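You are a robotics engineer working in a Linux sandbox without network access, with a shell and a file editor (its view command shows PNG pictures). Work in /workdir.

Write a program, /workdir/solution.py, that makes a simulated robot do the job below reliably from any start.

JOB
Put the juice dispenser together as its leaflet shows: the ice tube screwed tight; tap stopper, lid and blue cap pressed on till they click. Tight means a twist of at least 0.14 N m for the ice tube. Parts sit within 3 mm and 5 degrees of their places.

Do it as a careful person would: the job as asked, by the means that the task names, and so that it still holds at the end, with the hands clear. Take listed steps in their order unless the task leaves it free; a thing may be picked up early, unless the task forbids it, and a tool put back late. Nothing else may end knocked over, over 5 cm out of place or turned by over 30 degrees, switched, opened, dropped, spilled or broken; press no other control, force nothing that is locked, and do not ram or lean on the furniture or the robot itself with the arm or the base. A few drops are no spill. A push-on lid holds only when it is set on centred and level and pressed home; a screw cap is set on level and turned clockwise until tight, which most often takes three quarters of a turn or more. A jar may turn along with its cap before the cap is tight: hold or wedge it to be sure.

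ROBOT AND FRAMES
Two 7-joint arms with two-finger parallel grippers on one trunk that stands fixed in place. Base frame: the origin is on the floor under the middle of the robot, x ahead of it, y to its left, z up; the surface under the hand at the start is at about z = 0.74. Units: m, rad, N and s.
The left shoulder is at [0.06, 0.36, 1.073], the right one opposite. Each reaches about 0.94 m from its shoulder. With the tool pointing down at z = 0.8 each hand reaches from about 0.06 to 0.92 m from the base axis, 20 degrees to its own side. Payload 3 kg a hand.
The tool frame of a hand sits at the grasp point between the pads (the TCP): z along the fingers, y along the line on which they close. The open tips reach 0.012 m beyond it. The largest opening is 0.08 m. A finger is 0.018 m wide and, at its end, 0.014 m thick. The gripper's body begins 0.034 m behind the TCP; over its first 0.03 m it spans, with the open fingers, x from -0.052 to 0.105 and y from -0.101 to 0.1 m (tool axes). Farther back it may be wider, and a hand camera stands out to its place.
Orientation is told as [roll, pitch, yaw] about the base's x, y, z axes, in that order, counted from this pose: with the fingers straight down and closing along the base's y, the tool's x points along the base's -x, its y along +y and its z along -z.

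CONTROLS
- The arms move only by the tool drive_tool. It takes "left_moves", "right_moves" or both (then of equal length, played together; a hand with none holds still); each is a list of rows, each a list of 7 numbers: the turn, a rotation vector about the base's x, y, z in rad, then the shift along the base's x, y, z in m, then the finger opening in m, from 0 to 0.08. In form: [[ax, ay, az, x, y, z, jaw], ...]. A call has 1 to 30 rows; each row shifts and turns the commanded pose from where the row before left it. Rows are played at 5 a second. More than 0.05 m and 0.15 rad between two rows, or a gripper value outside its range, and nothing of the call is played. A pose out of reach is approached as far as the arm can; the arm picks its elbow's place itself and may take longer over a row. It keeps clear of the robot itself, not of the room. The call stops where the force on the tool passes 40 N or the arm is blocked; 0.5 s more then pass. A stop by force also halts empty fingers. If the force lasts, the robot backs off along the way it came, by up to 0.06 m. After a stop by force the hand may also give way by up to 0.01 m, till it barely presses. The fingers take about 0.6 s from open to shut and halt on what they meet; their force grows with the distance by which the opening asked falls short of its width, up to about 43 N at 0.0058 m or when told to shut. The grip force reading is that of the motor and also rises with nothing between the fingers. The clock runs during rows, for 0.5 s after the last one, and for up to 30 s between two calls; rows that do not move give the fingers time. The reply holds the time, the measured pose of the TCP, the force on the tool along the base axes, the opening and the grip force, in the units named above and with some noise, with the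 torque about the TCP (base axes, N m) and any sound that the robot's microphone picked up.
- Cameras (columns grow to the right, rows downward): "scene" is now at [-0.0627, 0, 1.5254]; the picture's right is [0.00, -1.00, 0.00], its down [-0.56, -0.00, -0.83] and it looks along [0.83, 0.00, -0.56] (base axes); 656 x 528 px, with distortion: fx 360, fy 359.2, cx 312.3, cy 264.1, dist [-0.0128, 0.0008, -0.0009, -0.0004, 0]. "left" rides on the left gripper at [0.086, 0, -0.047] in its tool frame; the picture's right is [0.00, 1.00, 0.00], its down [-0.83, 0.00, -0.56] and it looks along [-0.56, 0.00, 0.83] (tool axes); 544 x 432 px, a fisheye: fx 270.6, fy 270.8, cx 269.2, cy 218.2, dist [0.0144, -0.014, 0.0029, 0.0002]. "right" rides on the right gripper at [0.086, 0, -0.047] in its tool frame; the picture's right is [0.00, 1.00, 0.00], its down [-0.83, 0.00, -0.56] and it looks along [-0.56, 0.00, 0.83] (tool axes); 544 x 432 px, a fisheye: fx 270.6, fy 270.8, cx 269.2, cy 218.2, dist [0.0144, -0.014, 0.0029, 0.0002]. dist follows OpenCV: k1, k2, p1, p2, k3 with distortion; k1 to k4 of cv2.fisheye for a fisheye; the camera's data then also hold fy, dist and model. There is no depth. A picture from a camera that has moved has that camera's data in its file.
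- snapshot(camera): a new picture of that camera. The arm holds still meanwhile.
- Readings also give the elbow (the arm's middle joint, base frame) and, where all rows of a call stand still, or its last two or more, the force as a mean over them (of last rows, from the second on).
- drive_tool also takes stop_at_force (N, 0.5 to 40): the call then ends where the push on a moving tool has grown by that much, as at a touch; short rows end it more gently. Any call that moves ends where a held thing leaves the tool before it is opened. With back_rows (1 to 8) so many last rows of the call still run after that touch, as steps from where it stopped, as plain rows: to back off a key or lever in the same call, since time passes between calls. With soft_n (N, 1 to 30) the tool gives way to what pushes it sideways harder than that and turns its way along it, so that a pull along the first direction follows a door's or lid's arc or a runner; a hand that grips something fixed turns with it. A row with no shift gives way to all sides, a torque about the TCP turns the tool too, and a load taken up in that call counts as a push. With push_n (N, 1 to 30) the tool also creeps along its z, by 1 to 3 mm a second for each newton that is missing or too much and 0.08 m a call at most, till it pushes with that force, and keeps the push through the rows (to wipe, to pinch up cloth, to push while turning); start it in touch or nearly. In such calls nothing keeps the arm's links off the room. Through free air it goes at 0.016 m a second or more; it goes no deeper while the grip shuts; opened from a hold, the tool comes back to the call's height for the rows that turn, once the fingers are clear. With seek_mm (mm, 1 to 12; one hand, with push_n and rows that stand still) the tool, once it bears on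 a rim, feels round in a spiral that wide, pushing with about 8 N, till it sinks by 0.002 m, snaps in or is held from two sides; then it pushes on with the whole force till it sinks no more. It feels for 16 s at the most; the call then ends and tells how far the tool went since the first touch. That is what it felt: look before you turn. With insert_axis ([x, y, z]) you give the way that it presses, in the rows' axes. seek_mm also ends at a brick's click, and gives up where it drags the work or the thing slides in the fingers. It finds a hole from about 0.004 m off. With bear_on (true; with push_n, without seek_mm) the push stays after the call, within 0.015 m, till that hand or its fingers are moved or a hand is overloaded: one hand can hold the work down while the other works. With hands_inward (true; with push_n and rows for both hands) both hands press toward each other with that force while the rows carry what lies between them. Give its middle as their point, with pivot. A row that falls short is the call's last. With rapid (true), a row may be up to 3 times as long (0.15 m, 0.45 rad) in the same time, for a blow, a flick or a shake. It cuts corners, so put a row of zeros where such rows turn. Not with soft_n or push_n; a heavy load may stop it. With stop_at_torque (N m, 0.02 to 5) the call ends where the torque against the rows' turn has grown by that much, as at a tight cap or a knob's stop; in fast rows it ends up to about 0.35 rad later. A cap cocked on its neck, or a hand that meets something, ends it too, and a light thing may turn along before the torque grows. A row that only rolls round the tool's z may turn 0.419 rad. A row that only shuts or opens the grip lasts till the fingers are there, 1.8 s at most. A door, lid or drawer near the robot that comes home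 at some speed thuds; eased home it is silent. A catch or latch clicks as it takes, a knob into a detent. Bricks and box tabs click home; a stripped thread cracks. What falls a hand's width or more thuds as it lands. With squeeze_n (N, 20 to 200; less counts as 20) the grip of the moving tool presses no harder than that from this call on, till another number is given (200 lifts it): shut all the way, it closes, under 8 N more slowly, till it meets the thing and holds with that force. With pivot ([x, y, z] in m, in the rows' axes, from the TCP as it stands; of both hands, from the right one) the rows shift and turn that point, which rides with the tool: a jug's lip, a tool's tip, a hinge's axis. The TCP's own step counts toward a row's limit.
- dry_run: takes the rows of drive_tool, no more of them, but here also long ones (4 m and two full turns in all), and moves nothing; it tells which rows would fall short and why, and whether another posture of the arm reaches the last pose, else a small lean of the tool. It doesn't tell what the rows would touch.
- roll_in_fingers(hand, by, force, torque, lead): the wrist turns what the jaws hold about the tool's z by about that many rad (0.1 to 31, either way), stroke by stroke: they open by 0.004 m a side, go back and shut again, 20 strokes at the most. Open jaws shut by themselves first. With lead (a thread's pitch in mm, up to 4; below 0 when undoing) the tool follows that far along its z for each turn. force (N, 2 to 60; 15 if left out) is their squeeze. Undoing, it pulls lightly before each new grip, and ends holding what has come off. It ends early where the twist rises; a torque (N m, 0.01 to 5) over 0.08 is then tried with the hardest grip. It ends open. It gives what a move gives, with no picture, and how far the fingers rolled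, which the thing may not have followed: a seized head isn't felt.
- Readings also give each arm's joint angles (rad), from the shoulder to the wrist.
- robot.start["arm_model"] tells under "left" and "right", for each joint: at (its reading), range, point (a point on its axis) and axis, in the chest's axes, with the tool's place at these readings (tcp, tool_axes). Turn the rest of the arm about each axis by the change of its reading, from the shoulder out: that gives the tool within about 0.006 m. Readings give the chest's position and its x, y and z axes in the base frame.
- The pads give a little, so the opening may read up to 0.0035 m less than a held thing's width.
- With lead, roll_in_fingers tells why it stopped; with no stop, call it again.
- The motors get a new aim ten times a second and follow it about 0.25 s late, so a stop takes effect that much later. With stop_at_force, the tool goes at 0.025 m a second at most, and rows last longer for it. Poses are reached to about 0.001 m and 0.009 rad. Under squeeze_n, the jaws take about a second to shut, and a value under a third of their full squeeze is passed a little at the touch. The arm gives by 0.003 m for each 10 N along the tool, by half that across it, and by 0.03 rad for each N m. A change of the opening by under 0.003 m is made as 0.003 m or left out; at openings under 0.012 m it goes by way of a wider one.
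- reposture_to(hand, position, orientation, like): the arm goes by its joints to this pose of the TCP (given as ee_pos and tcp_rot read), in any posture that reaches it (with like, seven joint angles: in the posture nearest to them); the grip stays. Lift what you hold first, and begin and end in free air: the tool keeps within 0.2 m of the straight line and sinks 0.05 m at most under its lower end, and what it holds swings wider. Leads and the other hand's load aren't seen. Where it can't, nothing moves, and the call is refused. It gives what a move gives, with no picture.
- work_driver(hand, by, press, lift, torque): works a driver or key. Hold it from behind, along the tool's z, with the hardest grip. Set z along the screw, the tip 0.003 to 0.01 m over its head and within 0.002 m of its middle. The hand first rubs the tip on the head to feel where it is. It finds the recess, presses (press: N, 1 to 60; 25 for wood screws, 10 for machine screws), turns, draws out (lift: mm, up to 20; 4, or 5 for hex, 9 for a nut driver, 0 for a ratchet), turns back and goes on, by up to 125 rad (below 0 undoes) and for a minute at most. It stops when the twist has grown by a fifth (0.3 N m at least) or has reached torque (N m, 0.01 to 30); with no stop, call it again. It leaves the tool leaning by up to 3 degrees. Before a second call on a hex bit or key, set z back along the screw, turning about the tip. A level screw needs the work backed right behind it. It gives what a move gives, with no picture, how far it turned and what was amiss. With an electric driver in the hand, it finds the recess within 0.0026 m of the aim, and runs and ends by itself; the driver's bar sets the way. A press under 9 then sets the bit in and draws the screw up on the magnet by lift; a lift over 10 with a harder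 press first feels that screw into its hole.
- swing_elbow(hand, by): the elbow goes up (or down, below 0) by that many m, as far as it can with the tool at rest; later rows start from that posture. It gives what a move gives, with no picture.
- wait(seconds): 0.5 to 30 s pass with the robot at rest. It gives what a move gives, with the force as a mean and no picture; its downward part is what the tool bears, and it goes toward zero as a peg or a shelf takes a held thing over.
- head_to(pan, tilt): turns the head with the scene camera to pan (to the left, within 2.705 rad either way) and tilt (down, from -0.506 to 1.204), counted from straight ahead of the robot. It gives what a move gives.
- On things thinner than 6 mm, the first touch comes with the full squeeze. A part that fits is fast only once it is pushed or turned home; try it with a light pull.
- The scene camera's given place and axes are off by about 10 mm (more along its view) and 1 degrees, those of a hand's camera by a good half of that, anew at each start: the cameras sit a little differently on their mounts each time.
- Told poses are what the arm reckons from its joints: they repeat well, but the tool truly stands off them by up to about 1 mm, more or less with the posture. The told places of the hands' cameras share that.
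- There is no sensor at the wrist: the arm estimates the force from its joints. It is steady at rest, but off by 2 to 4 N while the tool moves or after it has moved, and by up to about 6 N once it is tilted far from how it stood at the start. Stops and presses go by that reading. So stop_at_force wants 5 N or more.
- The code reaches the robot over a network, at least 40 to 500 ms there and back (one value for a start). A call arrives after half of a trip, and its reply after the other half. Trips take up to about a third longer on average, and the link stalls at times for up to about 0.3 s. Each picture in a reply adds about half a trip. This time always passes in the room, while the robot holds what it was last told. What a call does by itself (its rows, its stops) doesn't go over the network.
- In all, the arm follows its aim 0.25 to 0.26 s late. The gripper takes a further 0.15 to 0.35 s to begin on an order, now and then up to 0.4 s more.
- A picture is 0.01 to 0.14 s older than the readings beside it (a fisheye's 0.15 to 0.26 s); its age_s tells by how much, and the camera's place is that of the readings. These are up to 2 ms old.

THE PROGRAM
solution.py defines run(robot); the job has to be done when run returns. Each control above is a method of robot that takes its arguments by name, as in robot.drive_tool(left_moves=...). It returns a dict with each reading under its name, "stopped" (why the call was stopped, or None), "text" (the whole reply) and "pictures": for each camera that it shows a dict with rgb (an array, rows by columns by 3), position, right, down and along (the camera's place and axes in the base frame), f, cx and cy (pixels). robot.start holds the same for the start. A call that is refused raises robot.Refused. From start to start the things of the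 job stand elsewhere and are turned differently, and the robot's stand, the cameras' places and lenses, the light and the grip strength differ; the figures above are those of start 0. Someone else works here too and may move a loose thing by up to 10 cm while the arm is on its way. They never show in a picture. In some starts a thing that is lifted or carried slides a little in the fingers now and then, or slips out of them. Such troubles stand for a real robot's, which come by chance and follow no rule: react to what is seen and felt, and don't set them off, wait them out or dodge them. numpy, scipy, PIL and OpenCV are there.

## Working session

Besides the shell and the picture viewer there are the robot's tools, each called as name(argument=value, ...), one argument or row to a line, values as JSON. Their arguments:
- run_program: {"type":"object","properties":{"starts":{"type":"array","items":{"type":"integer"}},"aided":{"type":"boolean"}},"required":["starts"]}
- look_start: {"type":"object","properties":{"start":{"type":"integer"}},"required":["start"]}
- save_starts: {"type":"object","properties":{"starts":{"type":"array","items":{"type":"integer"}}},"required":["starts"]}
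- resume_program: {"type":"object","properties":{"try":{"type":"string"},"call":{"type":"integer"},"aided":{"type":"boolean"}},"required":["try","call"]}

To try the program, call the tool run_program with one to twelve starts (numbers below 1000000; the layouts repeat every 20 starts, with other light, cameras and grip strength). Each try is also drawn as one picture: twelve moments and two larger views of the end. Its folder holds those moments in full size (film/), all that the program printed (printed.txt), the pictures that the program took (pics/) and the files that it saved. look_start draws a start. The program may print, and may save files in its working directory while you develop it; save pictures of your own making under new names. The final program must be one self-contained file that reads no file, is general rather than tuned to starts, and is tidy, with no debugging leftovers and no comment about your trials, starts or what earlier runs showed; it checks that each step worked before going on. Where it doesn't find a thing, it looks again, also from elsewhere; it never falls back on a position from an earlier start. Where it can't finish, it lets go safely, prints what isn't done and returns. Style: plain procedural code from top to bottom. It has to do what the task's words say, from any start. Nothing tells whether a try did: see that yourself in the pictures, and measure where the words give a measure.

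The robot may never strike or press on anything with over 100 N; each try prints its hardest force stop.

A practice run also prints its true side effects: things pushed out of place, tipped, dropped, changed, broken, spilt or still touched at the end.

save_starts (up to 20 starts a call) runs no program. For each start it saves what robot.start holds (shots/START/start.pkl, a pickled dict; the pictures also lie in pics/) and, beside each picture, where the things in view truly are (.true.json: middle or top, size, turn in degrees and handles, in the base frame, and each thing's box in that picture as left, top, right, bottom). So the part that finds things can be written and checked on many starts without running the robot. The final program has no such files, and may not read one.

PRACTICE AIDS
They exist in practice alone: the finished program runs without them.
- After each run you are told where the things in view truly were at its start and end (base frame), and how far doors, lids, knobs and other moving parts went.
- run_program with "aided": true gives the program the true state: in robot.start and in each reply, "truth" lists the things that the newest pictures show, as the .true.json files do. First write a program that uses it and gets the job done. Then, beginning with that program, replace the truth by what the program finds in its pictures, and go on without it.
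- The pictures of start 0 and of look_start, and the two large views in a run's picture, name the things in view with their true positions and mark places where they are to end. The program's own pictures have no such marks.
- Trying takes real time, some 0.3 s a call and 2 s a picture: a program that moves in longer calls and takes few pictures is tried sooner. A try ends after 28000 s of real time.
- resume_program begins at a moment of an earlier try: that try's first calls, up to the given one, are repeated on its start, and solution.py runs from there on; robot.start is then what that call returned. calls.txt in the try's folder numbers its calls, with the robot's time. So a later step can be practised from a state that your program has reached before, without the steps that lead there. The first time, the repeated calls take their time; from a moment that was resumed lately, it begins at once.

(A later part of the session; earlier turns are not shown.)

```bash
cd /workdir; cat src/10_head.py src/20_vision.py
```

```text
"""Puts the juice dispenser together in the leaflet's order, guided by the hand cameras."""
import cv2
import numpy as np
from scipy.ndimage import grey_dilation, maximum_filter
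from scipy.optimize import least_squares
from scipy.spatial.transform import Rotation

MM = 0.001
DEG = np.pi / 180
UP = np.array([0.0, 0.0, 1.0])
PIXEL = 1 / 270  # angle of one pixel of a hand camera
FINGERS_DOWN = np.diag([-1.0, 1.0, -1.0])
CAMERA_AT = np.array([0.086, 0.0, -0.047])
CAMERA_ALONG = np.array([-0.562, 0.0, 0.827])
SIDE = {"left": 1, "right": -1}
OTHER = {"left": "right", "right": "left"}
OWN_TRAY = {"left": "tank tray", "right": "parts tray"}

# Shapes in mm, from the lowest point of a thing's axis, with x toward the tap.
#   bodies: solids of revolution, as x of the axis: (z, radius) from the bottom up
#   rims:   further circles (x, z, radius)
#   rods:   edges and thin cylinders (start, end, start radius, end radius)
#   plate:  (bottom z, top z, corners of one half of a flat base)
#   bulk:   further room that it takes (x, top z, radius)
#   mark:   (z, radius, colour) of the circle by which it is recognised
#   rest:   height over the table at which it is laid out
TRAY = dict(plate=(0, 14, [(-145, 0), (-145, 110), (-130, 125), (130, 125), (145, 110), (145, 0)]), rest=0)
COLUMN = dict(bodies={0: [(12.5, 60.5), (55, 57), (100, 62), (115, 62)]}, rims=[(0, 115, 58.3)],
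              mark=(115, 62, "orange"), rest=0)
SHAPES = {
    "tank tray": TRAY,
    "parts tray": TRAY,
    "grid's peg": dict(bodies={0: [(-24, 13), (0, 13)]}),
    "stopper's peg": dict(bodies={0: [(0, 11), (10, 11)]}),
    "column": COLUMN,
    "stand": dict(COLUMN, bodies={**COLUMN["bodies"], 97: [(12.5, 33), (17.5, 33)]},
                  rims=COLUMN["rims"] + [(97, 17.5, 30.6)],
                  rods=[(start, (69, y, 137), 0, 0) for y in (-14.3, 14.3) for start in ((69, y, 92), (61, y, 137))],
                  plate=(4.5, 10.2, [(-66, 0), (-66, 38), (-57.3, 57.8), (-38, 66), (50.7, 66), (119, 45.3),
                                     (130.3, 37), (136, 24), (136, 0)]),
                  bulk=[(56, 137, 17), (90, 12, 50)]),
    "cup": dict(bodies={0: [(0, 27.2), (2.5, 28.5), (20, 28.9)]}, rims=[(0, 20, 25.8)], mark=(20, 29, "black"), rest=4),
    "grid": dict(bodies={0: [(0.3, 21.5), (3.7, 25.3), (6.5, 25.3), (6.5, 29), (11, 29)]},
                 mark=(11, 29, "dotted"), rest=28),
    "tank": dict(bodies={0: [(4, 5), (16.6, 5)], 97: [(13.5, 11.7), (37.8, 11.7)]},
                 rims=[(0, 135, 62), (0, 134.8, 59), (0, 3.8, 55.4), (97, 37.8, 8.6)],
                 rods=[((0, 0, 10), (0, 0, 130), 55.4, 61.7), ((58, 0, 20.7), (85, 0, 20.7), 6.2, 6.2)],
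                 bulk=[(0, 135, 62)], mark=(135, 60.5, None), rest=4),
    "stopper": dict(bodies={0: [(0, 4.5), (1.5, 5.8), (4, 6.8), (16.4, 6.8), (16.4, 13.5), (28.5, 13.7), (30.2, 10.3),
                                (30.8, 7)]}, mark=(28, 14, "red"), rest=4),
    "tube": dict(bodies={0: [(0, 20.2), (168, 19.8)]}, rims=[(0, 168, 17.1)], mark=(168, 17, "black"), rest=4),
    "lid": dict(bodies={0: [(0.5, 56.5), (9, 58), (9, 65), (13.8, 65.2), (18, 28), (30, 28)]}, rims=[(0, 30, 21.3)],
                mark=(13.5, 65, "orange"), rest=4),
    "cap": dict(bodies={0: [(0.5, 24.5), (16.2, 24.7), (17.5, 22.5), (18.2, 19.5)]}, mark=(15, 25, "blue"), rest=4),
}
FACING = ("stand", "tank", "tank tray", "parts tray")  # things that are not round
# Weights of log red, green and blue that make a colour stand out from its surroundings.
COLOURS = {"orange": (2, 0, -2), "red": (1.5, -1.5, 0), "blue": (0, -2, 2), "black": (-0.5, -0.5, -0.5)}

# The parts in the leaflet's order, in mm and degrees.
#   width, opening: of the grip; tips, tilts: height of the fingertips on the part and their lean, the best first
#   on, seat: the thing that takes the part, and (x, z) of its place there
#   lead_in: from how far over its place the part can touch; play: how far over it the part rests before it is home
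#   peek: from where (back, sideways, up) the hand sees both the part and its place
PARTS = {
    "cup": dict(hand="right", width=57, opening=72, squeeze=20, tips=[9, 12], tilts=[33],
                on="stand", seat=(97, 12), lead_in=6, play=0, peek=(55, 0, 65)),
    "grid": dict(hand="right", width=57, opening=72, squeeze=20, tips=[3.5], tilts=[33],
                 on="stand", seat=(97, 26), lead_in=7, play=2, peek=(55, 0, 65)),
    "tank": dict(hand="left", width=3.5, opening=32, squeeze=200, tips=[110], tilts=[0],
                 on="stand", seat=(0, 105), lead_in=32, play=0, peek=(0, 60, 70)),
    "stopper": dict(hand="right", width=27, opening=46, squeeze=200, tips=[15], tilts=[25],
                    on="tank", seat=(97, 22), lead_in=16, play=1.5, peek=(35, 0, 40)),
    "tube": dict(hand="left", width=39.5, opening=62, squeeze=200, tips=[144], tilts=[0],
                 on="tank", seat=(0, 5), lead_in=12, play=4, peek=(0, 0, 150)),
    "lid": dict(hand="right", width=55, opening=72, squeeze=200, tips=[19.5], tilts=[0, 10, 20, 27, 32],
                on="tank", seat=(0, 126), lead_in=47, play=1.5, peek=(0, 125, 70)),
    "cap": dict(hand="right", width=49, opening=64, squeeze=200, tips=[4, 11], tilts=[0, 10, 20, 27, 32],
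                on="lid", seat=(0, 36), lead_in=11, play=1.5, peek=(0, 60, 40)),
}
# How a part can be taken that does not stand as it was laid out: (radius, height, width, least lean, most lean),
# with the lean of the fingers counted from the part's axis, so that 180 is from its underside.
SPARE_GRIPS = {"cup": (0, 10, 57, 110, 180), "grid": (0, 9, 57, 140, 180), "tank": (59.7, 122, 3.5, 0, 50),
               "stopper": (0, 3, 13.5, 100, 180), "tube": (0, 144, 39.5, 0, 90), "lid": (57, 4, 2.5, 160, 180),
               "cap": (0, 9, 49, 110, 180)}
PRESSED = ("stopper", "lid", "cap")
TO_WALL = 0.28  # from the middle of the tank's tray
MEETING = np.array([0.48, 0.0, 1.15])  # where the hands pass a part to each other
TIGHT = 0.35  # N m asked of the wrist, well over the 0.14 that the ice tube needs

readings = {}    # the newest readings of the robot
jaw = {}         # hand: the opening last asked for
parked = set()   # the hands that are out of the way
mount = {}       # camera: how it sits off its told place (shift and turn in its own axes)
table = {}       # camera: the table's height as that camera measures it
known = {}       # thing: its pose (position, axes) as last seen
home = {}        # part: its pose on its tray
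held = {}        # hand: its part's name, pose in the tool's frame and width, and the tries left with this grip
placed = []      # the parts that are in their places
heard = []       # the sounds of the present step


# ---------------------------------------------------------------- geometry

def turned(rotation_vector):
    return Rotation.from_rotvec(rotation_vector).as_matrix()


def turn_between(axes, goal):
    return Rotation.from_matrix(goal @ axes.T).as_rotvec()


def toward(angle):
    return np.stack([np.cos(angle), np.sin(angle), 0 * np.asarray(angle, float)], -1)


def wrapped(angle, middle=0.0):
    return (angle - middle + np.pi) % (2 * np.pi) - np.pi + middle


def unit(vectors):
    return vectors / (np.linalg.norm(vectors, axis=-1, keepdims=True) + 1e-12)


def bearing(vector):
    return np.arctan2(vector[1], vector[0])


def combined(frame, pose):
    return frame[0] + frame[1] @ pose[0], Rotation.from_matrix(frame[1] @ pose[1]).as_matrix()


def relative(frame, pose):
    return (pose[0] - frame[0]) @ frame[1], frame[1].T @ pose[1]


def inverse(pose):
    return -pose[0] @ pose[1], pose[1].T


def lean_of(pose):
    return np.arccos(np.clip(pose[1][2, 2], -1, 1))


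def nudged(pose, step, frame):
    """The pose after a step (shift and turn) that is given in a frame."""
    return combined(frame, combined((step[:3], turned(step[3:])), relative(frame, pose)))


def pointing(heading, tilt=0.0):
    """Tool axes with the camera looking toward heading and the fingers leaning that way by tilt."""
    return turned(heading * UP) @ turned([0, -tilt, 0]) @ FINGERS_DOWN


def tool(hand):
    axes = Rotation.from_euler("xyz", readings[hand + "_tcp_rot"]).as_matrix() @ FINGERS_DOWN
    return np.array(readings[hand + "_ee_pos"], float), axes


# ---------------------------------------------------------------- pictures

def look(robot, camera):
    """Takes a picture at rest and returns it with all that is needed to measure in it."""
    noted(robot.wait(seconds=0.5))
    picture = robot.snapshot(camera=camera)["pictures"][camera]
    axes = np.column_stack([picture["right"], picture["down"], picture["along"]])
    view = dict(picture, camera=camera, axes=Rotation.from_matrix(axes).as_matrix())
    if camera in SIDE:
        position, axes = tool(camera)
        view.update(position=position + axes @ CAMERA_AT, tool=(position, axes),
                    opening=readings[camera + "_opening"])
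    return developed(view)


def developed(view):
    """Adds a smoothed picture with lifted shadows, and the slope that its grain alone causes."""
    image = cv2.GaussianBlur(16 * np.sqrt(np.float32(view["rgb"]) + 4), (0, 0), 0.7)
    slope = np.linalg.norm(np.diff(image[100:-100, 100:-100], axis=1), axis=-1)
    return dict(view, image=image, grain=max(np.percentile(slope, 35), 0.5))


def eye_of(view):
    offset = mount[view["camera"]]
    return view["position"] + view["axes"] @ offset[:3], view["axes"] @ turned(offset[3:])


def pixels(view, points):
    eye, axes = eye_of(view)
    x, y, z = np.moveaxis((points - eye) @ axes, -1, 0)
    off_axis, k = np.hypot(x, y) + 1e-9, view["dist"]
    if view["model"] == "fisheye":
        angle = np.arctan2(off_axis, z)
        bent = angle * np.polyval([k[3], k[2], k[1], k[0], 1], np.minimum(angle, 1.3) ** 2)
    else:
        slope = off_axis / np.maximum(z, 1e-3)
        bent = slope * np.polyval([k[4], k[1], k[0], 1], np.minimum(slope, 1.5) ** 2)
    return np.stack([view["f"] * x * bent / off_axis + view["cx"],
                     view["fy"] * y * bent / off_axis + view["cy"]], -1)


def colours_at(view, points):
    return cv2.remap(view["image"], np.float32(pixels(view, points)), None, cv2.INTER_LINEAR,
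                     borderMode=cv2.BORDER_REPLICATE)


def in_sight(view, points):
    """Which points lie in the picture and not behind the camera's own gripper."""
    height, width = view["rgb"].shape[:2]
    u, v = np.moveaxis(pixels(view, points), -1, 0)
    inside = (u > 3) & (u < width - 4) & (v > 3) & (v < height - 4)
    if "tool" not in view:
        return inside
    position, axes = view["tool"]
    eye = (eye_of(view)[0] - position) @ axes
    ray = (points - position) @ axes - eye
    share = (eye[0] - 9 * MM) / np.maximum(-ray[..., 0], 1e-6)
    _, y, z = np.moveaxis(eye + share[..., None] * ray, -1, 0)
    fingers = (z < 14 * MM) & (abs(y) > view["opening"] / 2 - MM) | (z < -28 * MM)
    return inside & (np.hypot(u - view["cx"], v - view["cy"]) < 262) & ~(fingers & (share < 1.1))


def cones_of(name):
    """The slices of a thing's solid bodies, as (x, bottom z, bottom radius, top z, top radius)."""
    return [(x, *low, *high) for x, profile in SHAPES[name].get("bodies", {}).items()
            for low, high in zip(profile, profile[1:]) if high[0] > low[0]]


def hidden_by(name, pose, points, eye):
    """Which points are covered by the solid bodies of a thing."""
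    start = (points - pose[0]) @ pose[1] / MM
    ray = (eye - points) @ pose[1] / MM
    rise = np.where(abs(ray[:, 2]) < 1e-6, 1e-6, ray[:, 2])
    covered = np.zeros(len(points), bool)
    for x, low, low_radius, high, high_radius in cones_of(name):
        across = start[:, :2] - (x, 0)
        ends = np.sort([(low + 0.2 - start[:, 2]) / rise, (high - 0.2 - start[:, 2]) / rise], axis=0).clip(0, 1)
        nearest = -(across * ray[:, :2]).sum(1) / ((ray[:, :2] ** 2).sum(1) + 1e-9)
        for share in (nearest.clip(*ends), *ends):
            radius = np.interp(start[:, 2] + share * rise, (low, high), (low_radius, high_radius))
            distance = np.linalg.norm(across + share[:, None] * ray[:, :2], axis=1)
            covered |= (ends[1] > ends[0]) & (distance < radius - 0.4)
    return covered


def circle(x, z, radius):
    return (x, 0, z) + radius * toward(np.linspace(0, 2 * np.pi, 40 + int(radius)))


def curves_of(name, eye):
    """The sharp edges and the contours of a thing as chains of points, for an eye in its own frame (mm)."""
    shape = SHAPES[name]
    curves = [circle(*rim) for rim in shape.get("rims", [])]
    for x, profile in shape.get("bodies", {}).items():
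        slopes = unit(np.diff([(profile[0][0], 0), *profile, (profile[-1][0], 0)], axis=0))
        for (z, radius), below, above in zip(profile, slopes, slopes[1:]):
            ring = circle(x, z, radius)
            outward = ((eye - ring) * (ring - (x, 0, z))).sum(1) / radius
            faces = [rise * outward > widening * (eye[2] - z) for rise, widening in (below, above)]
            shows = (faces[0] != faces[1]) | faces[0] & (below @ above < 0.4)
            curves.append(np.where(shows[:, None], ring, np.nan))
    rods = shape.get("rods", []) + [((x, 0, low), (x, 0, high), low_radius, high_radius)
                                    for x, low, low_radius, high, high_radius in cones_of(name)]
    for start, end, start_radius, end_radius in rods:
        along = np.subtract(end, start)
        level = (eye - start) @ along / (along @ along)
        out = eye - start - level * along
        cosine = (start_radius + level * (end_radius - start_radius)) / (np.linalg.norm(out) + 1e-9)
        for side in (1, -1)[:2 if start_radius else 1] if abs(cosine) < 1 else ():
            normal = cosine * unit(out) + side * np.sqrt(1 - cosine ** 2) * unit(np.cross(along, out))
            curves.append(np.linspace(start + start_radius * normal, end + end_radius * normal,
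                                      5 + int(np.linalg.norm(along) / 6)))
    bottom, top, corners = shape.get("plate", (0, 0, []))
    for side in (1, -1):
        for (x0, y0), (x1, y1) in zip(corners, corners[1:]):
            faces_eye = (y0 - y1) * (eye[0] - x0) + (x1 - x0) * (side * eye[1] - y0) > 0
            z = bottom if faces_eye else top
            curves.append(np.linspace((x0, side * y0, z), (x1, side * y1, z), 3 + int(np.hypot(x1 - x0, y1 - y0) / 8)))
    return curves


def outline(view, name, pose):
    """Points and steps along those edges of a thing that the picture should show."""
    eye = eye_of(view)[0]
    curves = curves_of(name, (eye - pose[0]) @ pose[1] / MM)
    points = np.vstack([(curve[1:] + curve[:-1]) / 2 for curve in curves]) * MM @ pose[1].T + pose[0]
    steps = np.vstack([np.diff(curve, axis=0) for curve in curves]) * MM @ pose[1].T
    seen = in_sight(view, points) & ~np.isnan(points[:, 0])
    for other, other_pose in {**known, name: pose}.items():
        seen[seen] = ~hidden_by(other, other_pose, points[seen], eye)
    return points[seen], steps[seen]


def edges_near(view, name, pose, span):
    """Scans across a thing's outline, span pixels to each side in half pixels, for edges in the picture.

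    Gives the points, their worth (length in pixels), how their place in the picture (pixels)
    follows a shift of the point, and the strength and exact place of the edges on each scan.
    """
    points, steps = outline(view, name, pose)
    if len(points) < 8:
        return None
    rays = points - eye_of(view)[0]
    pixel = np.linalg.norm(rays, axis=1, keepdims=True) * PIXEL
    across = np.cross(steps, unit(rays))
    worth = np.linalg.norm(across / pixel, axis=1).clip(0, 8)
    across = unit(across)
    along = np.cross(unit(rays), across)
    places = np.arange(-2 * span - 2, 2 * span + 3) / 2
    scans = points[:, None] + places[:, None] * (across * pixel)[:, None]
    colour = sum(colours_at(view, scans + shift * (along * pixel)[:, None]) for shift in (-1.3, 0, 1.3)) / 3
    slope = np.linalg.norm(colour[:, 2:] - colour[:, :-2], axis=-1)
    before, middle, after = slope[:, :-2], slope[:, 1:-1], slope[:, 2:]
    peak = (middle > before) & (middle >= after)
    strength = peak * middle ** 2 / (middle ** 2 + (2.5 * view["grain"]) ** 2)
    place = places[2:-2] + peak * 0.25 * (after - before) / np.maximum(2 * middle - before - after, 1e-6)
    return points, worth, across / pixel, strength, place


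def leverage(points, follow, frame):
    """How the points move in the picture when their thing shifts and turns in a frame."""
    return np.hstack([follow @ frame[1], np.cross(points - frame[0], follow) @ frame[1]])


def support(views, name, pose, tolerance=1.0):
    """The share of a thing's outline that has an edge in the pictures, and that outline's length."""
    found = length = 0.0
    for view in views:
        edges = edges_near(view, name, pose, int(2 * tolerance) + 1)
        if edges:
            _, worth, _, strength, place = edges
            found += worth @ (strength * np.exp(-0.5 * (place / tolerance) ** 2)).max(1)
            length += worth.sum()
    return found / (length + 20), length


def roughly_fitted(views, name, pose, slack, frame):
    """Tries many poses within slack (shifts and turns), in ever closer rounds, and keeps the best."""
    trials = np.random.default_rng(0).uniform(-1, 1, (3000, 6))
    for narrowing in (1, 0.4, 0.15):
        steps, score = trials * slack * narrowing, np.zeros(len(trials))
        for view in views:
            distance = np.linalg.norm(frame[0] - eye_of(view)[0])
            span = int(np.clip(narrowing * (1.5 * slack[:3].max() / distance + 0.6 * slack[3:].max()) / PIXEL, 4, 50))
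            edges = edges_near(view, name, pose, span)
            if edges:
                points, worth, follow, strength, _ = edges
                width = int(3 + span / 3)
                near = grey_dilation(strength, structure=-np.linspace(-1, 1, 2 * width + 1)[None] ** 2).clip(0)
                column = np.rint(2 * leverage(points, follow, frame) @ steps.T).astype(int) + 2 * span
                score += worth @ np.take_along_axis(near, column.clip(0, 4 * span), 1)
        pose = nudged(pose, steps[score.argmax()] * score.any(), frame)
    return pose


def refined(views, poses, slacks, frames, camera_slack=np.zeros(6)):
    """Draws the outlines of things onto the nearest edges; with camera_slack the mount is fitted too."""
    names, camera = list(poses), views[0]["camera"]
    slack = np.concatenate([slacks[name] for name in names] + [camera_slack])
    moved = np.zeros(len(slack))
    for tolerance in (2.0, 1.4, 1.0, 0.7, 0.7):
        normal, pull = np.eye(len(slack)), -moved
        for view in views:
            for index, name in enumerate(names):
                edges = edges_near(view, name, poses[name], 4)
                if not edges:
                    continue
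                points, worth, follow, strength, place = edges
                weights = strength / (1 + (place / tolerance) ** 2) ** 2
                best = np.arange(len(points)), weights.argmax(1)
                rows = np.zeros((len(points), len(slack)))
                rows[:, 6 * index:6 * index + 6] = leverage(points, follow, frames[name])
                rows[:, -6:] = -leverage(points, follow, eye_of(view))
                weighted = (rows * slack).T * weights[best] * worth / 4
                normal, pull = normal + weighted @ (rows * slack), pull + weighted @ place[best]
        step = np.linalg.solve(normal, pull)
        moved += step
        steps = (step * slack).reshape(-1, 6)
        poses = {name: nudged(poses[name], steps[index], frames[name]) for index, name in enumerate(names)}
        mount[camera] = mount[camera] + steps[-1]
    return poses


def fitted(views, name, pose, slack, frame=None):
    """The pose that fits the pictures best within slack (mm and degrees, in frame or the thing's own)."""
    slack, frame = np.array(slack, float) * np.repeat([MM, DEG], 3), frame or pose
    pose = roughly_fitted(views, name, pose, slack, frame)
    return refined(views, {name: pose}, {name: slack / 2}, {name: frame})[name]


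def plan_view(view, centre, half, step):
    """The picture redrawn on the level plane through centre, the plane's points, and which are seen."""
    ticks = np.arange(-half, half + step / 2, step)
    points = centre + np.stack(np.meshgrid(ticks, ticks, [0.0], indexing="ij"), -1)[:, :, 0]
    return colours_at(view, points), points, in_sight(view, points)


def likeness(view, name, position, half):
    """Maps, around position, how much the picture looks like the thing's marking circle in shape and colour."""
    height, radius, colour = SHAPES[name]["mark"]
    margin = int(radius) + 12
    image, points, seen = plan_view(view, position + height * MM * UP, (half + margin) * MM, MM)
    x, y = np.mgrid[-margin:margin + 1, -margin:margin + 1]
    distance, angle = np.hypot(x, y), np.arctan2(y, x)
    ring = np.exp(-0.5 * ((distance - radius) / 1.2) ** 2)
    ring /= ring.sum()
    along_x, along_y = np.gradient(image, axis=(0, 1))
    energy = (along_x ** 2 + along_y ** 2).sum(-1)
    weight = seen / (energy + view["grain"] ** 2)
    roundness = (cv2.filter2D((along_x ** 2 - along_y ** 2).sum(-1) * weight, -1, ring * np.cos(2 * angle))
                 + cv2.filter2D(2 * (along_x * along_y).sum(-1) * weight, -1, ring * np.sin(2 * angle)))
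    contrast = np.zeros_like(roundness)
    if colour:
        tone = 2 * np.log(image)
        if colour == "dotted":
            cue = 3 * cv2.morphologyEx(tone.mean(-1), cv2.MORPH_BLACKHAT, np.ones((7, 7))).clip(0, 0.7)
            cue = 3 * np.float64(cue)
        else:
            cue = tone @ COLOURS[colour]
        inner, outer = (cv2.filter2D(cue * seen, -1, zone / zone.sum())
                        / (cv2.filter2D(1.0 * seen, -1, zone / zone.sum()) + 1e-3)
                        for zone in (distance < 0.85 * radius, abs(distance - radius - 7) < 4.5))
        contrast = (inner - outer).clip(-1, 1) * (cv2.filter2D(1.0 * seen, -1, ring) > 0.3)
    cut = slice(margin, -margin)
    return roundness[cut, cut], contrast[cut, cut], points[cut, cut] - height * MM * UP


def candidates(views, name, position, half, count):
    """The likeliest places of an upright thing at position's height, as (score, place), the best first."""
    score = 0
    for view in views:
        roundness, contrast, places = likeness(view, name, position, half)
        score = score + cv2.GaussianBlur(maximum_filter(roundness, 3) + 0.5 * contrast, (0, 0), 0.8)
    peaks = np.argwhere(score == maximum_filter(score, 15))
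    peaks = sorted(map(tuple, peaks), key=lambda peak: -score[peak])[:count]
    return [(score[peak] / len(views), places[peak]) for peak in peaks]


def best_facing(views, name, position):
    poses = [(position, turned(angle * UP)) for angle in np.arange(0, 360, 4) * DEG]
    return max(poses, key=lambda pose: support(views, name, pose, 2.5)[0])


def find_trays(view):
    """The poses of the teal trays in a picture, from left to right."""
    step = 3 * MM
    centre = np.array([0.6, 0.1, table[view["camera"]] + 10 * MM])
    image, points, seen = plan_view(view, centre, 0.7, step)
    red, green, blue = np.moveaxis(2 * np.log(image), -1, 0)
    teal = seen & (green - red > 0.2) & (blue - red > 0.12) & (blue - green < 0.3)
    teal = cv2.morphologyEx(np.uint8(teal), cv2.MORPH_OPEN, np.ones((3, 3)))
    teal = cv2.morphologyEx(teal, cv2.MORPH_CLOSE, np.ones((9, 9)))
    trays = []
    for contour in cv2.findContours(teal, cv2.RETR_EXTERNAL, cv2.CHAIN_APPROX_SIMPLE)[0]:
        corners = cv2.boxPoints(cv2.minAreaRect(contour))[:, ::-1] * step
        short, long = sorted(np.diff(corners[:3], axis=0), key=np.linalg.norm)
        if abs(np.linalg.norm(short) - 0.25) < 0.04 and abs(np.linalg.norm(long) - 0.29) < 0.05:
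            position = points[0, 0] + [*corners.mean(0), -10 * MM]
            trays.append((position, turned(bearing(long * np.sign(long[0])) * UP)))
    return sorted(trays, key=lambda pose: -pose[0][1])
```

```bash
cd /workdir; cat src/30_motion.py src/40_find.py
```

```text
# ---------------------------------------------------------------- moving

def shoulder(hand):
    return np.array([0.06, 0.36 * SIDE[hand], 1.073])


def overreach(hand, position, axes):
    """By how much the wrist would lie beyond its comfortable reach (negative within it)."""
    wrist = position - 0.207 * axes[:, 2] - shoulder(hand)
    return np.hypot(np.linalg.norm(wrist[:2]) - 0.088, wrist[2]) - 0.70


def within_reach(hand, position, axes):
    inward = unit((shoulder(hand) - position) * [1, 1, 0])
    while overreach(hand, position, axes) > 0 and (shoulder(hand) - position) @ inward > 0.3:
        position = position + 5 * MM * inward
    return position


def easy_heading(hand, position):
    """The heading at which the wrist is in the middle of its range."""
    return bearing(position - shoulder(hand)) - SIDE[hand] * 45 * DEG


def heading_of(hand, position, axes):
    """How far the tool is turned about the vertical, apart from its lean."""
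    turn = axes @ FINGERS_DOWN
    return wrapped(np.arctan2(turn[1, 0] - turn[0, 1], turn[0, 0] + turn[1, 1]), easy_heading(hand, position))


def hand_balls(position, axes, opening):
    """Centres and radii (mm) of balls that together fill a hand."""
    half = opening / MM / 2
    balls = [(0, side * (half + out), z, radius) for side in (1, -1)
             for out, z, radius in ((6, 4, 9), (9, -12, 11), (20, -28, 12))]
    balls += [(x, y, -62, 28) for x in (-24, 20) for y in (-72, -36, 0, 36, 72)]
    balls += [(83, -15, -51, 10), (83, 15, -51, 10), (80, 0, -70, 25), (0, 0, -120, 55), (0, 0, -200, 65)]
    return position + np.array(balls)[:, :3] * MM @ axes.T, np.array(balls)[:, 3]


def room_of(name):
    """Cylinders (x, bottom z, top z, radius) that hold a thing."""
    return ([(x, bottom, top, max(low, high)) for x, bottom, low, top, high in cones_of(name)]
            + [(x, 0, top, radius) for x, top, radius in SHAPES[name].get("bulk", [])])


def clearance(hand, position, axes, opening, apart_from=()):
    """The least gap between the known things and the hand with what it holds.

    The room behind the trays, where the leaflet leans, and the wall's side of the table count as taken.
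    """
    centres, radii = hand_balls(position, axes, opening)
    if hand in held and held[hand]["name"] not in apart_from:
        name = held[hand]["name"]
        pose, apart_from = combined((position, axes), held[hand]["pose"]), (*apart_from, name)
        rims = np.vstack([(x, 0, z) + radius * toward(np.arange(12) * np.pi / 6)
                          for x, bottom, top, radius in room_of(name) for z in np.arange(bottom + 3, top + 3, 40)])
        centres, radii = np.vstack([centres, pose[0] + rims * MM @ pose[1].T]), np.append(radii, [3] * len(rims))
    gaps = [100.0]
    for name, pose in known.items():
        if name not in apart_from:
            x, y, z = ((centres - pose[0]) @ pose[1] / MM).T
            if SHAPES[name] is TRAY:
                to_rim = abs(np.maximum(abs(x) - 142, abs(y) - 122)) - 3
                gaps += list(np.hypot(to_rim.clip(0), (z - 14).clip(0)) - radii)
                gaps += list(0.85 * (175 - x + 0.6 * z) - radii)
            if name == "tank tray":
                gaps += list((pose[0][1] + TO_WALL - centres[:, 1]) / MM - radii)
            for middle, bottom, top, radius in room_of(name):
                beyond = np.maximum(z - top, bottom - z).clip(0)
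                gaps += list(np.hypot((np.hypot(x - middle, y) - radius).clip(0), beyond) - radii)
    return min(gaps) * MM


def floor_under(hand, points):
    """The height of the table, or of a tray's floor, under some points."""
    on_trays = [(abs((points - known[tray][0]) @ known[tray][1])[..., :2] < (0.145, 0.125)).all(-1)
                for tray in OWN_TRAY.values()]
    return table[hand] + 4 * MM * np.any(on_trays, axis=0)


def over_floor(hand, position, axes, opening):
    """How high the lowest corner of the fingertips or of the gripper's body is over the floor under it."""
    half = opening / MM / 2
    corners = [(x, side * y, z) for side in (1, -1) for x, y, z in (
        (-9, half + 12, 12), (9, half + 12, 12), (-52, 100, -34), (52, 100, -34), (105, 25, -34), (105, 25, -90))]
    corners = position + np.array(corners) * MM @ axes.T
    return (corners[:, 2] - floor_under(hand, corners)).min()


def awkwardness(hand, name, pose, opening):
    """How ill a pose of the tool at a part suits the arm and the room around; over 10 it is hardly possible."""
    reach, floor = overreach(hand, *pose) / MM, over_floor(hand, *pose, opening) / MM
    room = clearance(hand, *pose, opening, (name, name + "'s peg")) / MM
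    swing = heading_of(hand, *pose) - easy_heading(hand, pose[0])
    return (3 * max(reach, 0) + max(-370 - reach, 0) / 30 + max(8 - room, 0) / 2 + 3 * max(2 - room, 0)
            + 5 * max(-floor, 0) + swing ** 2 / 2 + 2 * np.arccos(-pose[1][2, 2].clip(-1, 1)))


def noted(reply):
    """Takes in a reply, and gives the reason of a stop, if any."""
    readings.update(reply)
    heard.extend(line for line in reply["text"].split("\n") if line.startswith("heard"))
    for hand, grip in held.items():
        known[grip["name"]] = combined(tool(hand), grip["pose"])
    return reply["stopped"]


def drive(robot, hand, steps, **options):
    """Plays steps (turn and shift) with the opening kept; gives the reason of a stop, if any."""
    parked.discard(hand)
    for first in range(0, len(steps), 30):
        rows = [[*map(float, step), float(jaw[hand])] for step in steps[first:first + 30]]
        stopped = noted(robot.drive_tool(**{hand + "_moves": rows}, **options))
        if stopped:
            return stopped
    return None


def set_jaw(robot, hand, opening, **options):
    jaw[hand] = opening
    drive(robot, hand, [np.zeros(6)], **options)


def path_between(hand, start, end, pace):
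    """Poses along a straight line, turning the way round that the wrist can."""
    swing = heading_of(hand, *end) - heading_of(hand, *start)
    lean = turn_between(start[1], turned(-swing * UP) @ end[1])
    count = int(max(np.linalg.norm(end[0] - start[0]) / pace, (abs(swing) + np.linalg.norm(lean)) / 0.13)) + 1
    return [(start[0] + share * (end[0] - start[0]), turned(share * swing * UP) @ turned(share * lean) @ start[1])
            for share in np.linspace(0, 1, count + 1)]


def steps_along(path):
    return [[*turn_between(a[1], b[1]), *(b[0] - a[0])] for a, b in zip(path, path[1:])]


def can_follow(robot, hand, poses):
    """Whether the arm, as it stands, reaches all these poses one after the other."""
    rows = []
    for start, end in zip([tool(hand), *poses], poses):
        path = path_between(hand, start, end, 0.03)
        rows += steps_along([path[0], path[len(path) // 2], path[-1]])
    try:
        text = robot.dry_run(**{hand + "_moves": [[*map(float, row), 0.05] for row in rows]})["text"]
    except robot.Refused as refusal:
        text = str(refusal)
    trace("dry", None, None, text=text[:200])
    return "every row is in reach" in text


def is_at(hand, position, axes, tolerance):
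    """Whether the tool is within tolerance (mm and degrees alike) of a pose."""
    here = tool(hand)
    return max(np.linalg.norm(here[0] - position) / MM, np.linalg.norm(turn_between(here[1], axes)) / DEG) < tolerance


def move(robot, hand, position, axes):
    """Goes in a straight line through free air, and makes up once for what is left."""
    for tolerance in (2, 5):
        path = path_between(hand, tool(hand), (position, axes), 0.03 if hand in held else 0.045)
        stopped = drive(robot, hand, steps_along(path))
        if stopped:
            raise RuntimeError(f"the {hand} hand was stopped: {stopped}")
        if is_at(hand, position, axes, tolerance):
            return
    raise RuntimeError(f"the {hand} hand fell short of its aim")


def feel(robot, hand, position, axes, pace, force):
    """Goes slowly in a straight line and tells whether it was stopped by a touch."""
    touched = drive(robot, hand, steps_along(path_between(hand, tool(hand), (position, axes), pace)),
                    stop_at_force=force)
    if not touched and not is_at(hand, position, axes, 5):
        raise RuntimeError(f"the {hand} hand fell short of its aim")
    return bool(touched)


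def raised(hand, pose, height):
    """The pose taken up to at least a height, and inward as far as the arm needs for that."""
    position, axes = pose
    if position[2] > height - 3 * MM:
        return pose
    return within_reach(hand, np.array([*position[:2], height]), axes), axes


def rise(robot, hand, by):
    move(robot, hand, *raised(hand, tool(hand), tool(hand)[0][2] + by))


def route(hand, start, goal, lowest=0.0):
    """The corners of a way that rises till it is clear, goes across and comes down."""
    for height in np.arange(max(lowest, min(start[0][2], goal[0][2], 1.2)), 1.25, 0.015):
        corners = [raised(hand, pose, height) for pose in (start, goal)]
        if all(clearance(hand, *pose, jaw[hand]) > 12 * MM for pose in path_between(hand, *corners, 0.02)):
            break
    return [*corners, goal]


def travel(robot, hand, position, axes, lowest=0.0):
    for corner in route(hand, tool(hand), (position, axes), lowest):
        if not is_at(hand, *corner, 2):
            move(robot, hand, *corner)


def is_twisted(hand):
    """Whether the arm has wound itself up about its shoulder or its forearm."""
    return any(np.abs(readings[hand + "_joint angles"])[[0, 2, 4]] > (1.9, 1.9, 1.4))


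def succeeds(robot, step, *arguments):
    """Does a step, and tells whether it worked."""
    try:
        step(robot, *arguments)
    except (RuntimeError, robot.Refused) as trouble:
        print("Trouble:", trouble)
        return False
    return True


def unwind(robot, hand, position):
    """Takes the arm by its joints into the posture that it had at the start, with the fingers down at a position."""
    stopped = noted(robot.reposture_to(hand=hand, position=list(position), orientation=[0, 0, 0],
                                       like=robot.start[hand + "_joint angles"]))
    if stopped:
        raise RuntimeError(f"the {hand} hand was stopped: {stopped}")


def park(robot, hand):
    """Takes a hand up and out of the way, and unwinds its arm there."""
    if hand in parked:
        return
    tray = known.get(OWN_TRAY[hand])
    outward = max(tray[0][1] * SIDE[hand] + 0.08, 0.38) if tray else 0.42
    position = np.array([0.4, outward * SIDE[hand], 1.1])
    if not succeeds(robot, travel, hand, position, pointing(0), 0 if tray else 1.06):
        move(robot, hand, *raised(hand, tool(hand), 1.12))
        unwind(robot, hand, position)
    elif is_twisted(hand):
        succeeds(robot, unwind, hand, position)
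    parked.add(hand)


def view_from(robot, hand, target, heading, tilt, distance, lowest):
    """Takes a picture of a target from about that distance, with the hand turned (degrees) as given."""
    axes = pointing(heading * DEG, tilt * DEG)
    position = target - axes @ (CAMERA_AT + distance * CAMERA_ALONG)
    leftmost = known["tank tray"][0][1] + TO_WALL - 0.15
    position = within_reach(hand, np.array([position[0], min(position[1], leftmost), max(position[2], lowest)]), axes)
    while clearance(hand, position, axes, jaw[hand]) < 20 * MM and position[2] < 1.24:
        position = within_reach(hand, position + 10 * MM * UP, axes)
    park(robot, OTHER[hand])
    travel(robot, hand, position, axes, lowest)
    return look(robot, hand)

# ---------------------------------------------------------------- finding things

def rest_height(camera, name):
    return table[camera] + SHAPES[name]["rest"] * MM


def seat_of(name):
    """The pose that a part has in its place."""
    x, z = PARTS[name]["seat"]
    return combined(known[PARTS[name]["on"]], (np.array([x, 0, z]) * MM, np.eye(3)))


def is_there(views, name, pose):
    """Whether the pictures show the thing in that pose, in outline and colour."""
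    share, length = support(views, name, pose)
    contrast = 1
    if name in ("grid", "stopper", "lid", "cap"):
        contrast = max(likeness(view, name, pose[0], 1)[1].max() for view in views)
    trace("is_there", name, pose, share=share, length=length, contrast=contrast)
    return share > 0.5 and contrast > 0.25


def found(views, name, around, half):
    """Searches pictures for an upright thing within half (mm) of a place; gives the best score and pose."""
    results = []
    for score, position in candidates(views, name, around, half, 3):
        if not results or score > 0.7 * results[0][0]:
            pose = best_facing(views, name, position) if name in FACING else (position, np.eye(3))
            pose = fitted(views, name, pose, (5, 5, 1, 0, 0, 6 * (name in FACING)))
            results.append((score, support(views, name, pose)[0], pose))
    score, share, pose = max(results, key=lambda result: result[0] * result[1])
    trace("found", name, pose, score=score, share=share)
    return score * share, pose


def rough_place(view, name, around):
    """Where a round thing seems to be to a camera that is not yet calibrated."""
    spots = [spot for lift in (-12, 0, 12) for spot in candidates([view], name, around + lift * MM * UP, 130, 1)]
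    position = max(spots, key=lambda spot: spot[0])[1]
    ray = unit(position + SHAPES[name]["mark"][0] * MM * UP - eye_of(view)[0])
    frame = position, Rotation.align_vectors([ray], [UP])[0].as_matrix()
    return fitted([view], name, (position, np.eye(3)), (5, 5, 30, 0, 0, 0), frame)[0]


def calibrate(views, anchor, around, names):
    """Works out how a hand's camera sits on its mount, from pictures of the same things taken from all sides."""
    hand = views[0]["camera"]
    mount[hand] = np.zeros(6)
    around = np.array([*around[:2], rest_height(hand, anchor)])
    places = [rough_place(view, anchor, around) for view in views]

    def misfit(guess):
        errors = [(place + view["axes"] @ guess[3:] - guess[:3]) / (2 * MM) for view, place in zip(views, places)]
        return np.concatenate([*errors, guess[3:] / (20 * MM), [(guess[2] - around[2]) / MM]])

    rough = least_squares(misfit, [*np.median(places, 0), 0, 0, 0], loss="soft_l1", x_scale=MM)
    mount[hand][:3] = rough.x[3:]
    poses = {}
    for name in names:
        score, pose = found(views, name, np.array([*rough.x[:2], rest_height(hand, name)]), 10 if poses == {} else 260)
        if score > 0.3:
            known[name] = poses[name] = pose
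    slacks = {name: np.array([5 * MM, 5 * MM, 0.2 * MM, 0, 0, 5 * DEG * (name in FACING)]) for name in poses}
    for _ in range(2):
        poses = refined(views, poses, slacks, poses, np.repeat([10 * MM, DEG], 3))
        known.update(poses)
    if names[0] not in poses or any(support([view], names[0], poses[names[0]])[0] < 0.65 for view in views):
        return False
    table[hand] += np.mean([pose[0][2] - rest_height(hand, name) for name, pose in poses.items()])
    trace("mount " + hand, None, None, shift=mount[hand][:3] / MM, turn=mount[hand][3:] / DEG, rough=rough.fun[:-4].std() * 2, table=table[hand] / MM)
    return True


def middle_of_trays():
    return (known["tank tray"][0] + known["parts tray"][0]) / 2


def survey_trays(robot):
    """Finds both trays with the head's camera, with the arms out of its sight."""
    for hand in SIDE:
        park(robot, hand)
    for pan, tilt in ((0, 0.6), (0.3, 0.75), (-0.3, 0.75), (0.5, 0.6), (0, 0.9)):
        noted(robot.head_to(pan=pan, tilt=tilt))
        trays = find_trays(look(robot, "scene"))
        if len(trays) == 2:
            known["tank tray"], known["parts tray"] = trays
            return
    raise RuntimeError("the two trays are nowhere to be seen")


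def survey_left(robot, swing):
    """Calibrates the left camera on the stand, and finds the tank and the tube."""
    middle, tray = middle_of_trays(), known["tank tray"][0]
    views = [view_from(robot, "left", middle + 0.09 * UP, heading + swing, tilt, distance, 0.96)
             for heading, tilt, distance in ((0, 20, 0.22), (45, 0, 0.25), (-45, -20, 0.25), (-100, 0, 0.22))]
    if not calibrate(views, "column", middle, ["stand"]):
        raise RuntimeError("the left camera's pictures of the stand do not agree")
    views = [view_from(robot, "left", tray + 0.11 * UP, heading + swing, tilt, 0.25, 0.98)
             for heading, tilt in ((-30, 0), (20, -15))]
    known["tank tray"] = fitted(views, "tank tray", known["tank tray"], (35, 35, 0, 0, 0, 5))
    for name in ("tank", "tube"):
        known[name] = found(views, name, np.array([*tray[:2], rest_height("left", name)]), 220)[1]
    for name in ("tank", "tube"):
        if not is_there(views, name, known[name]):
            search(robot, "left", name)


def survey_right(robot, swing):
    """Calibrates the right camera on the small parts, and finds these."""
    tray, names = known["parts tray"][0], ["lid", "cup", "grid", "stopper", "cap"]
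    views = [view_from(robot, "right", tray + 0.02 * UP, heading + swing, *rest) for heading, *rest
             in ((-45, 0, 0.25, 0.9), (0, 25, 0.22, 0.85), (45, -20, 0.25, 0.9), (100, 0, 0.2, 0.9))]
    if not calibrate(views, "lid", tray, names):
        raise RuntimeError("the right camera's pictures of the lid do not agree")
    known["parts tray"] = fitted(views, "parts tray", known["parts tray"], (35, 35, 0, 0, 0, 5))
    for name in names:
        if name not in known or not is_there(views, name, known[name]):
            search(robot, "right", name)
    known["grid's peg"], known["stopper's peg"] = known["grid"], known["stopper"]


def note_place(name, pose):
    """Keeps a thing's new place at the height that it had; all that is built together with it has moved along."""
    built, old = ["stand", *placed], known[name]
    pose = np.array([*pose[0][:2], old[0][2]]), pose[1]
    for other in built if name in built else [name]:
        known[other] = combined(pose, relative(old, known[other]))


def refitted(view, name, near, far, frame):
    """A thing's pose within the near slack of what is known, or within the far one where that fits clearly better."""
    kept, moved = (fitted([view], name, known[name], slack, frame) for slack in (near, far))
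    return moved if support([view], name, moved)[0] > support([view], name, kept)[0] + 0.1 else kept


def seen_again(view, name):
    """Measures a thing anew where it was, or else around there; tells whether it is in the picture."""
    turn = name in FACING
    pose = refitted(view, name, (0.7, 0.7, 0.5, 0, 0, 0.5 * turn), (6, 6, 1, 0, 0, 4 * turn), known[name])
    if not is_there([view], name, pose):
        pose = found([view], name, known[name][0], 130)[1]
        if not is_there([view], name, pose) or support([view], name, pose)[0] < 0.62:
            return False
    note_place(name, pose)
    return True


def resting_pose(views, name, spot):
    """The likeliest pose of a loose part near a spot: on the table, a tray or another thing, maybe leaning."""
    floor, turn = table[views[0]["camera"]], 6 * (name in FACING)
    spots = [each for level in (2, 14, 28)
             for each in candidates(views, name, np.array([*spot[:2], floor + level * MM]), 200, 2)]
    starts = [best_facing(views, name, position) if turn else (position, np.eye(3))
              for _, position in sorted(spots, key=lambda each: -each[0])[:4]]
    if PARTS[name]["on"] in known:
        starts.append(seat_of(name))
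    results = []
    for start in starts:
        upright = fitted(views, name, start, (7, 7, 8, 0, 0, turn))
        leaning = fitted(views, name, fitted(views, name, start, (10, 10, 10, 20, 20, turn)), (3, 3, 3, 6, 6, turn))
        results += [(support(views, name, upright)[0] + 0.05, upright), (support(views, name, leaning)[0], leaning)]
    return max(results, key=lambda result: result[0])[1]


def search(robot, hand, name):
    """Looks for a thing from above, from two sides: around where it was, then over the rest of that hand's side."""
    tray, built = known[OWN_TRAY[hand]][0], name in ("stand", *placed)
    last = known[name][0] if name in known else tray
    lowest = 1.05 if "tank" in placed else 0.98
    for spot, swing in ((last, 0), (last, 45), (middle_of_trays(), 0), (tray, 0), (tray, -45)):
        target = np.array([*spot[:2], (last[2] if built else table[hand]) + SHAPES[name]["mark"][0] * MM / 2])
        views = [view_from(robot, hand, target, (heading + swing) * SIDE[hand], tilt, 0.26, lowest)
                 for heading, tilt in ((10, -15), (-60, -5))]
        if built:
            pose = found(views, name, np.array([*spot[:2], last[2]]), 200)[1]
        else:
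            pose = resting_pose(views, name, spot)
        if is_there(views, name, pose) and support(views, name, pose)[0] > 0.6:
            return note_place(name, pose) if built else known.update({name: pose})
    raise RuntimeError(f"the {name} is nowhere to be seen standing upright")


def measure_grip(view):
    """Measures how the part lies in the fingers, where it may have slid."""
    hand = view["camera"]
    name = held[hand]["name"]
    pose = refitted(view, name, (0.5, 1, 0.5, 0.3, 1, 0.3), (8, 1, 10, 1, 10, 1), view["tool"])
    if name in FACING:
        known[name] = pose
        pose = fitted([view], name, pose, (0.3, 0.3, 0.3, 0, 0, 7))
    trace("grip", name, pose, share=support([view], name, pose)[0], shift=(relative(view["tool"], pose)[0] - held[hand]["pose"][0]) / MM, turn=turn_between(held[hand]["pose"][1], relative(view["tool"], pose)[1]) / DEG)
    known[name], held[hand]["pose"] = pose, relative(view["tool"], pose)
```

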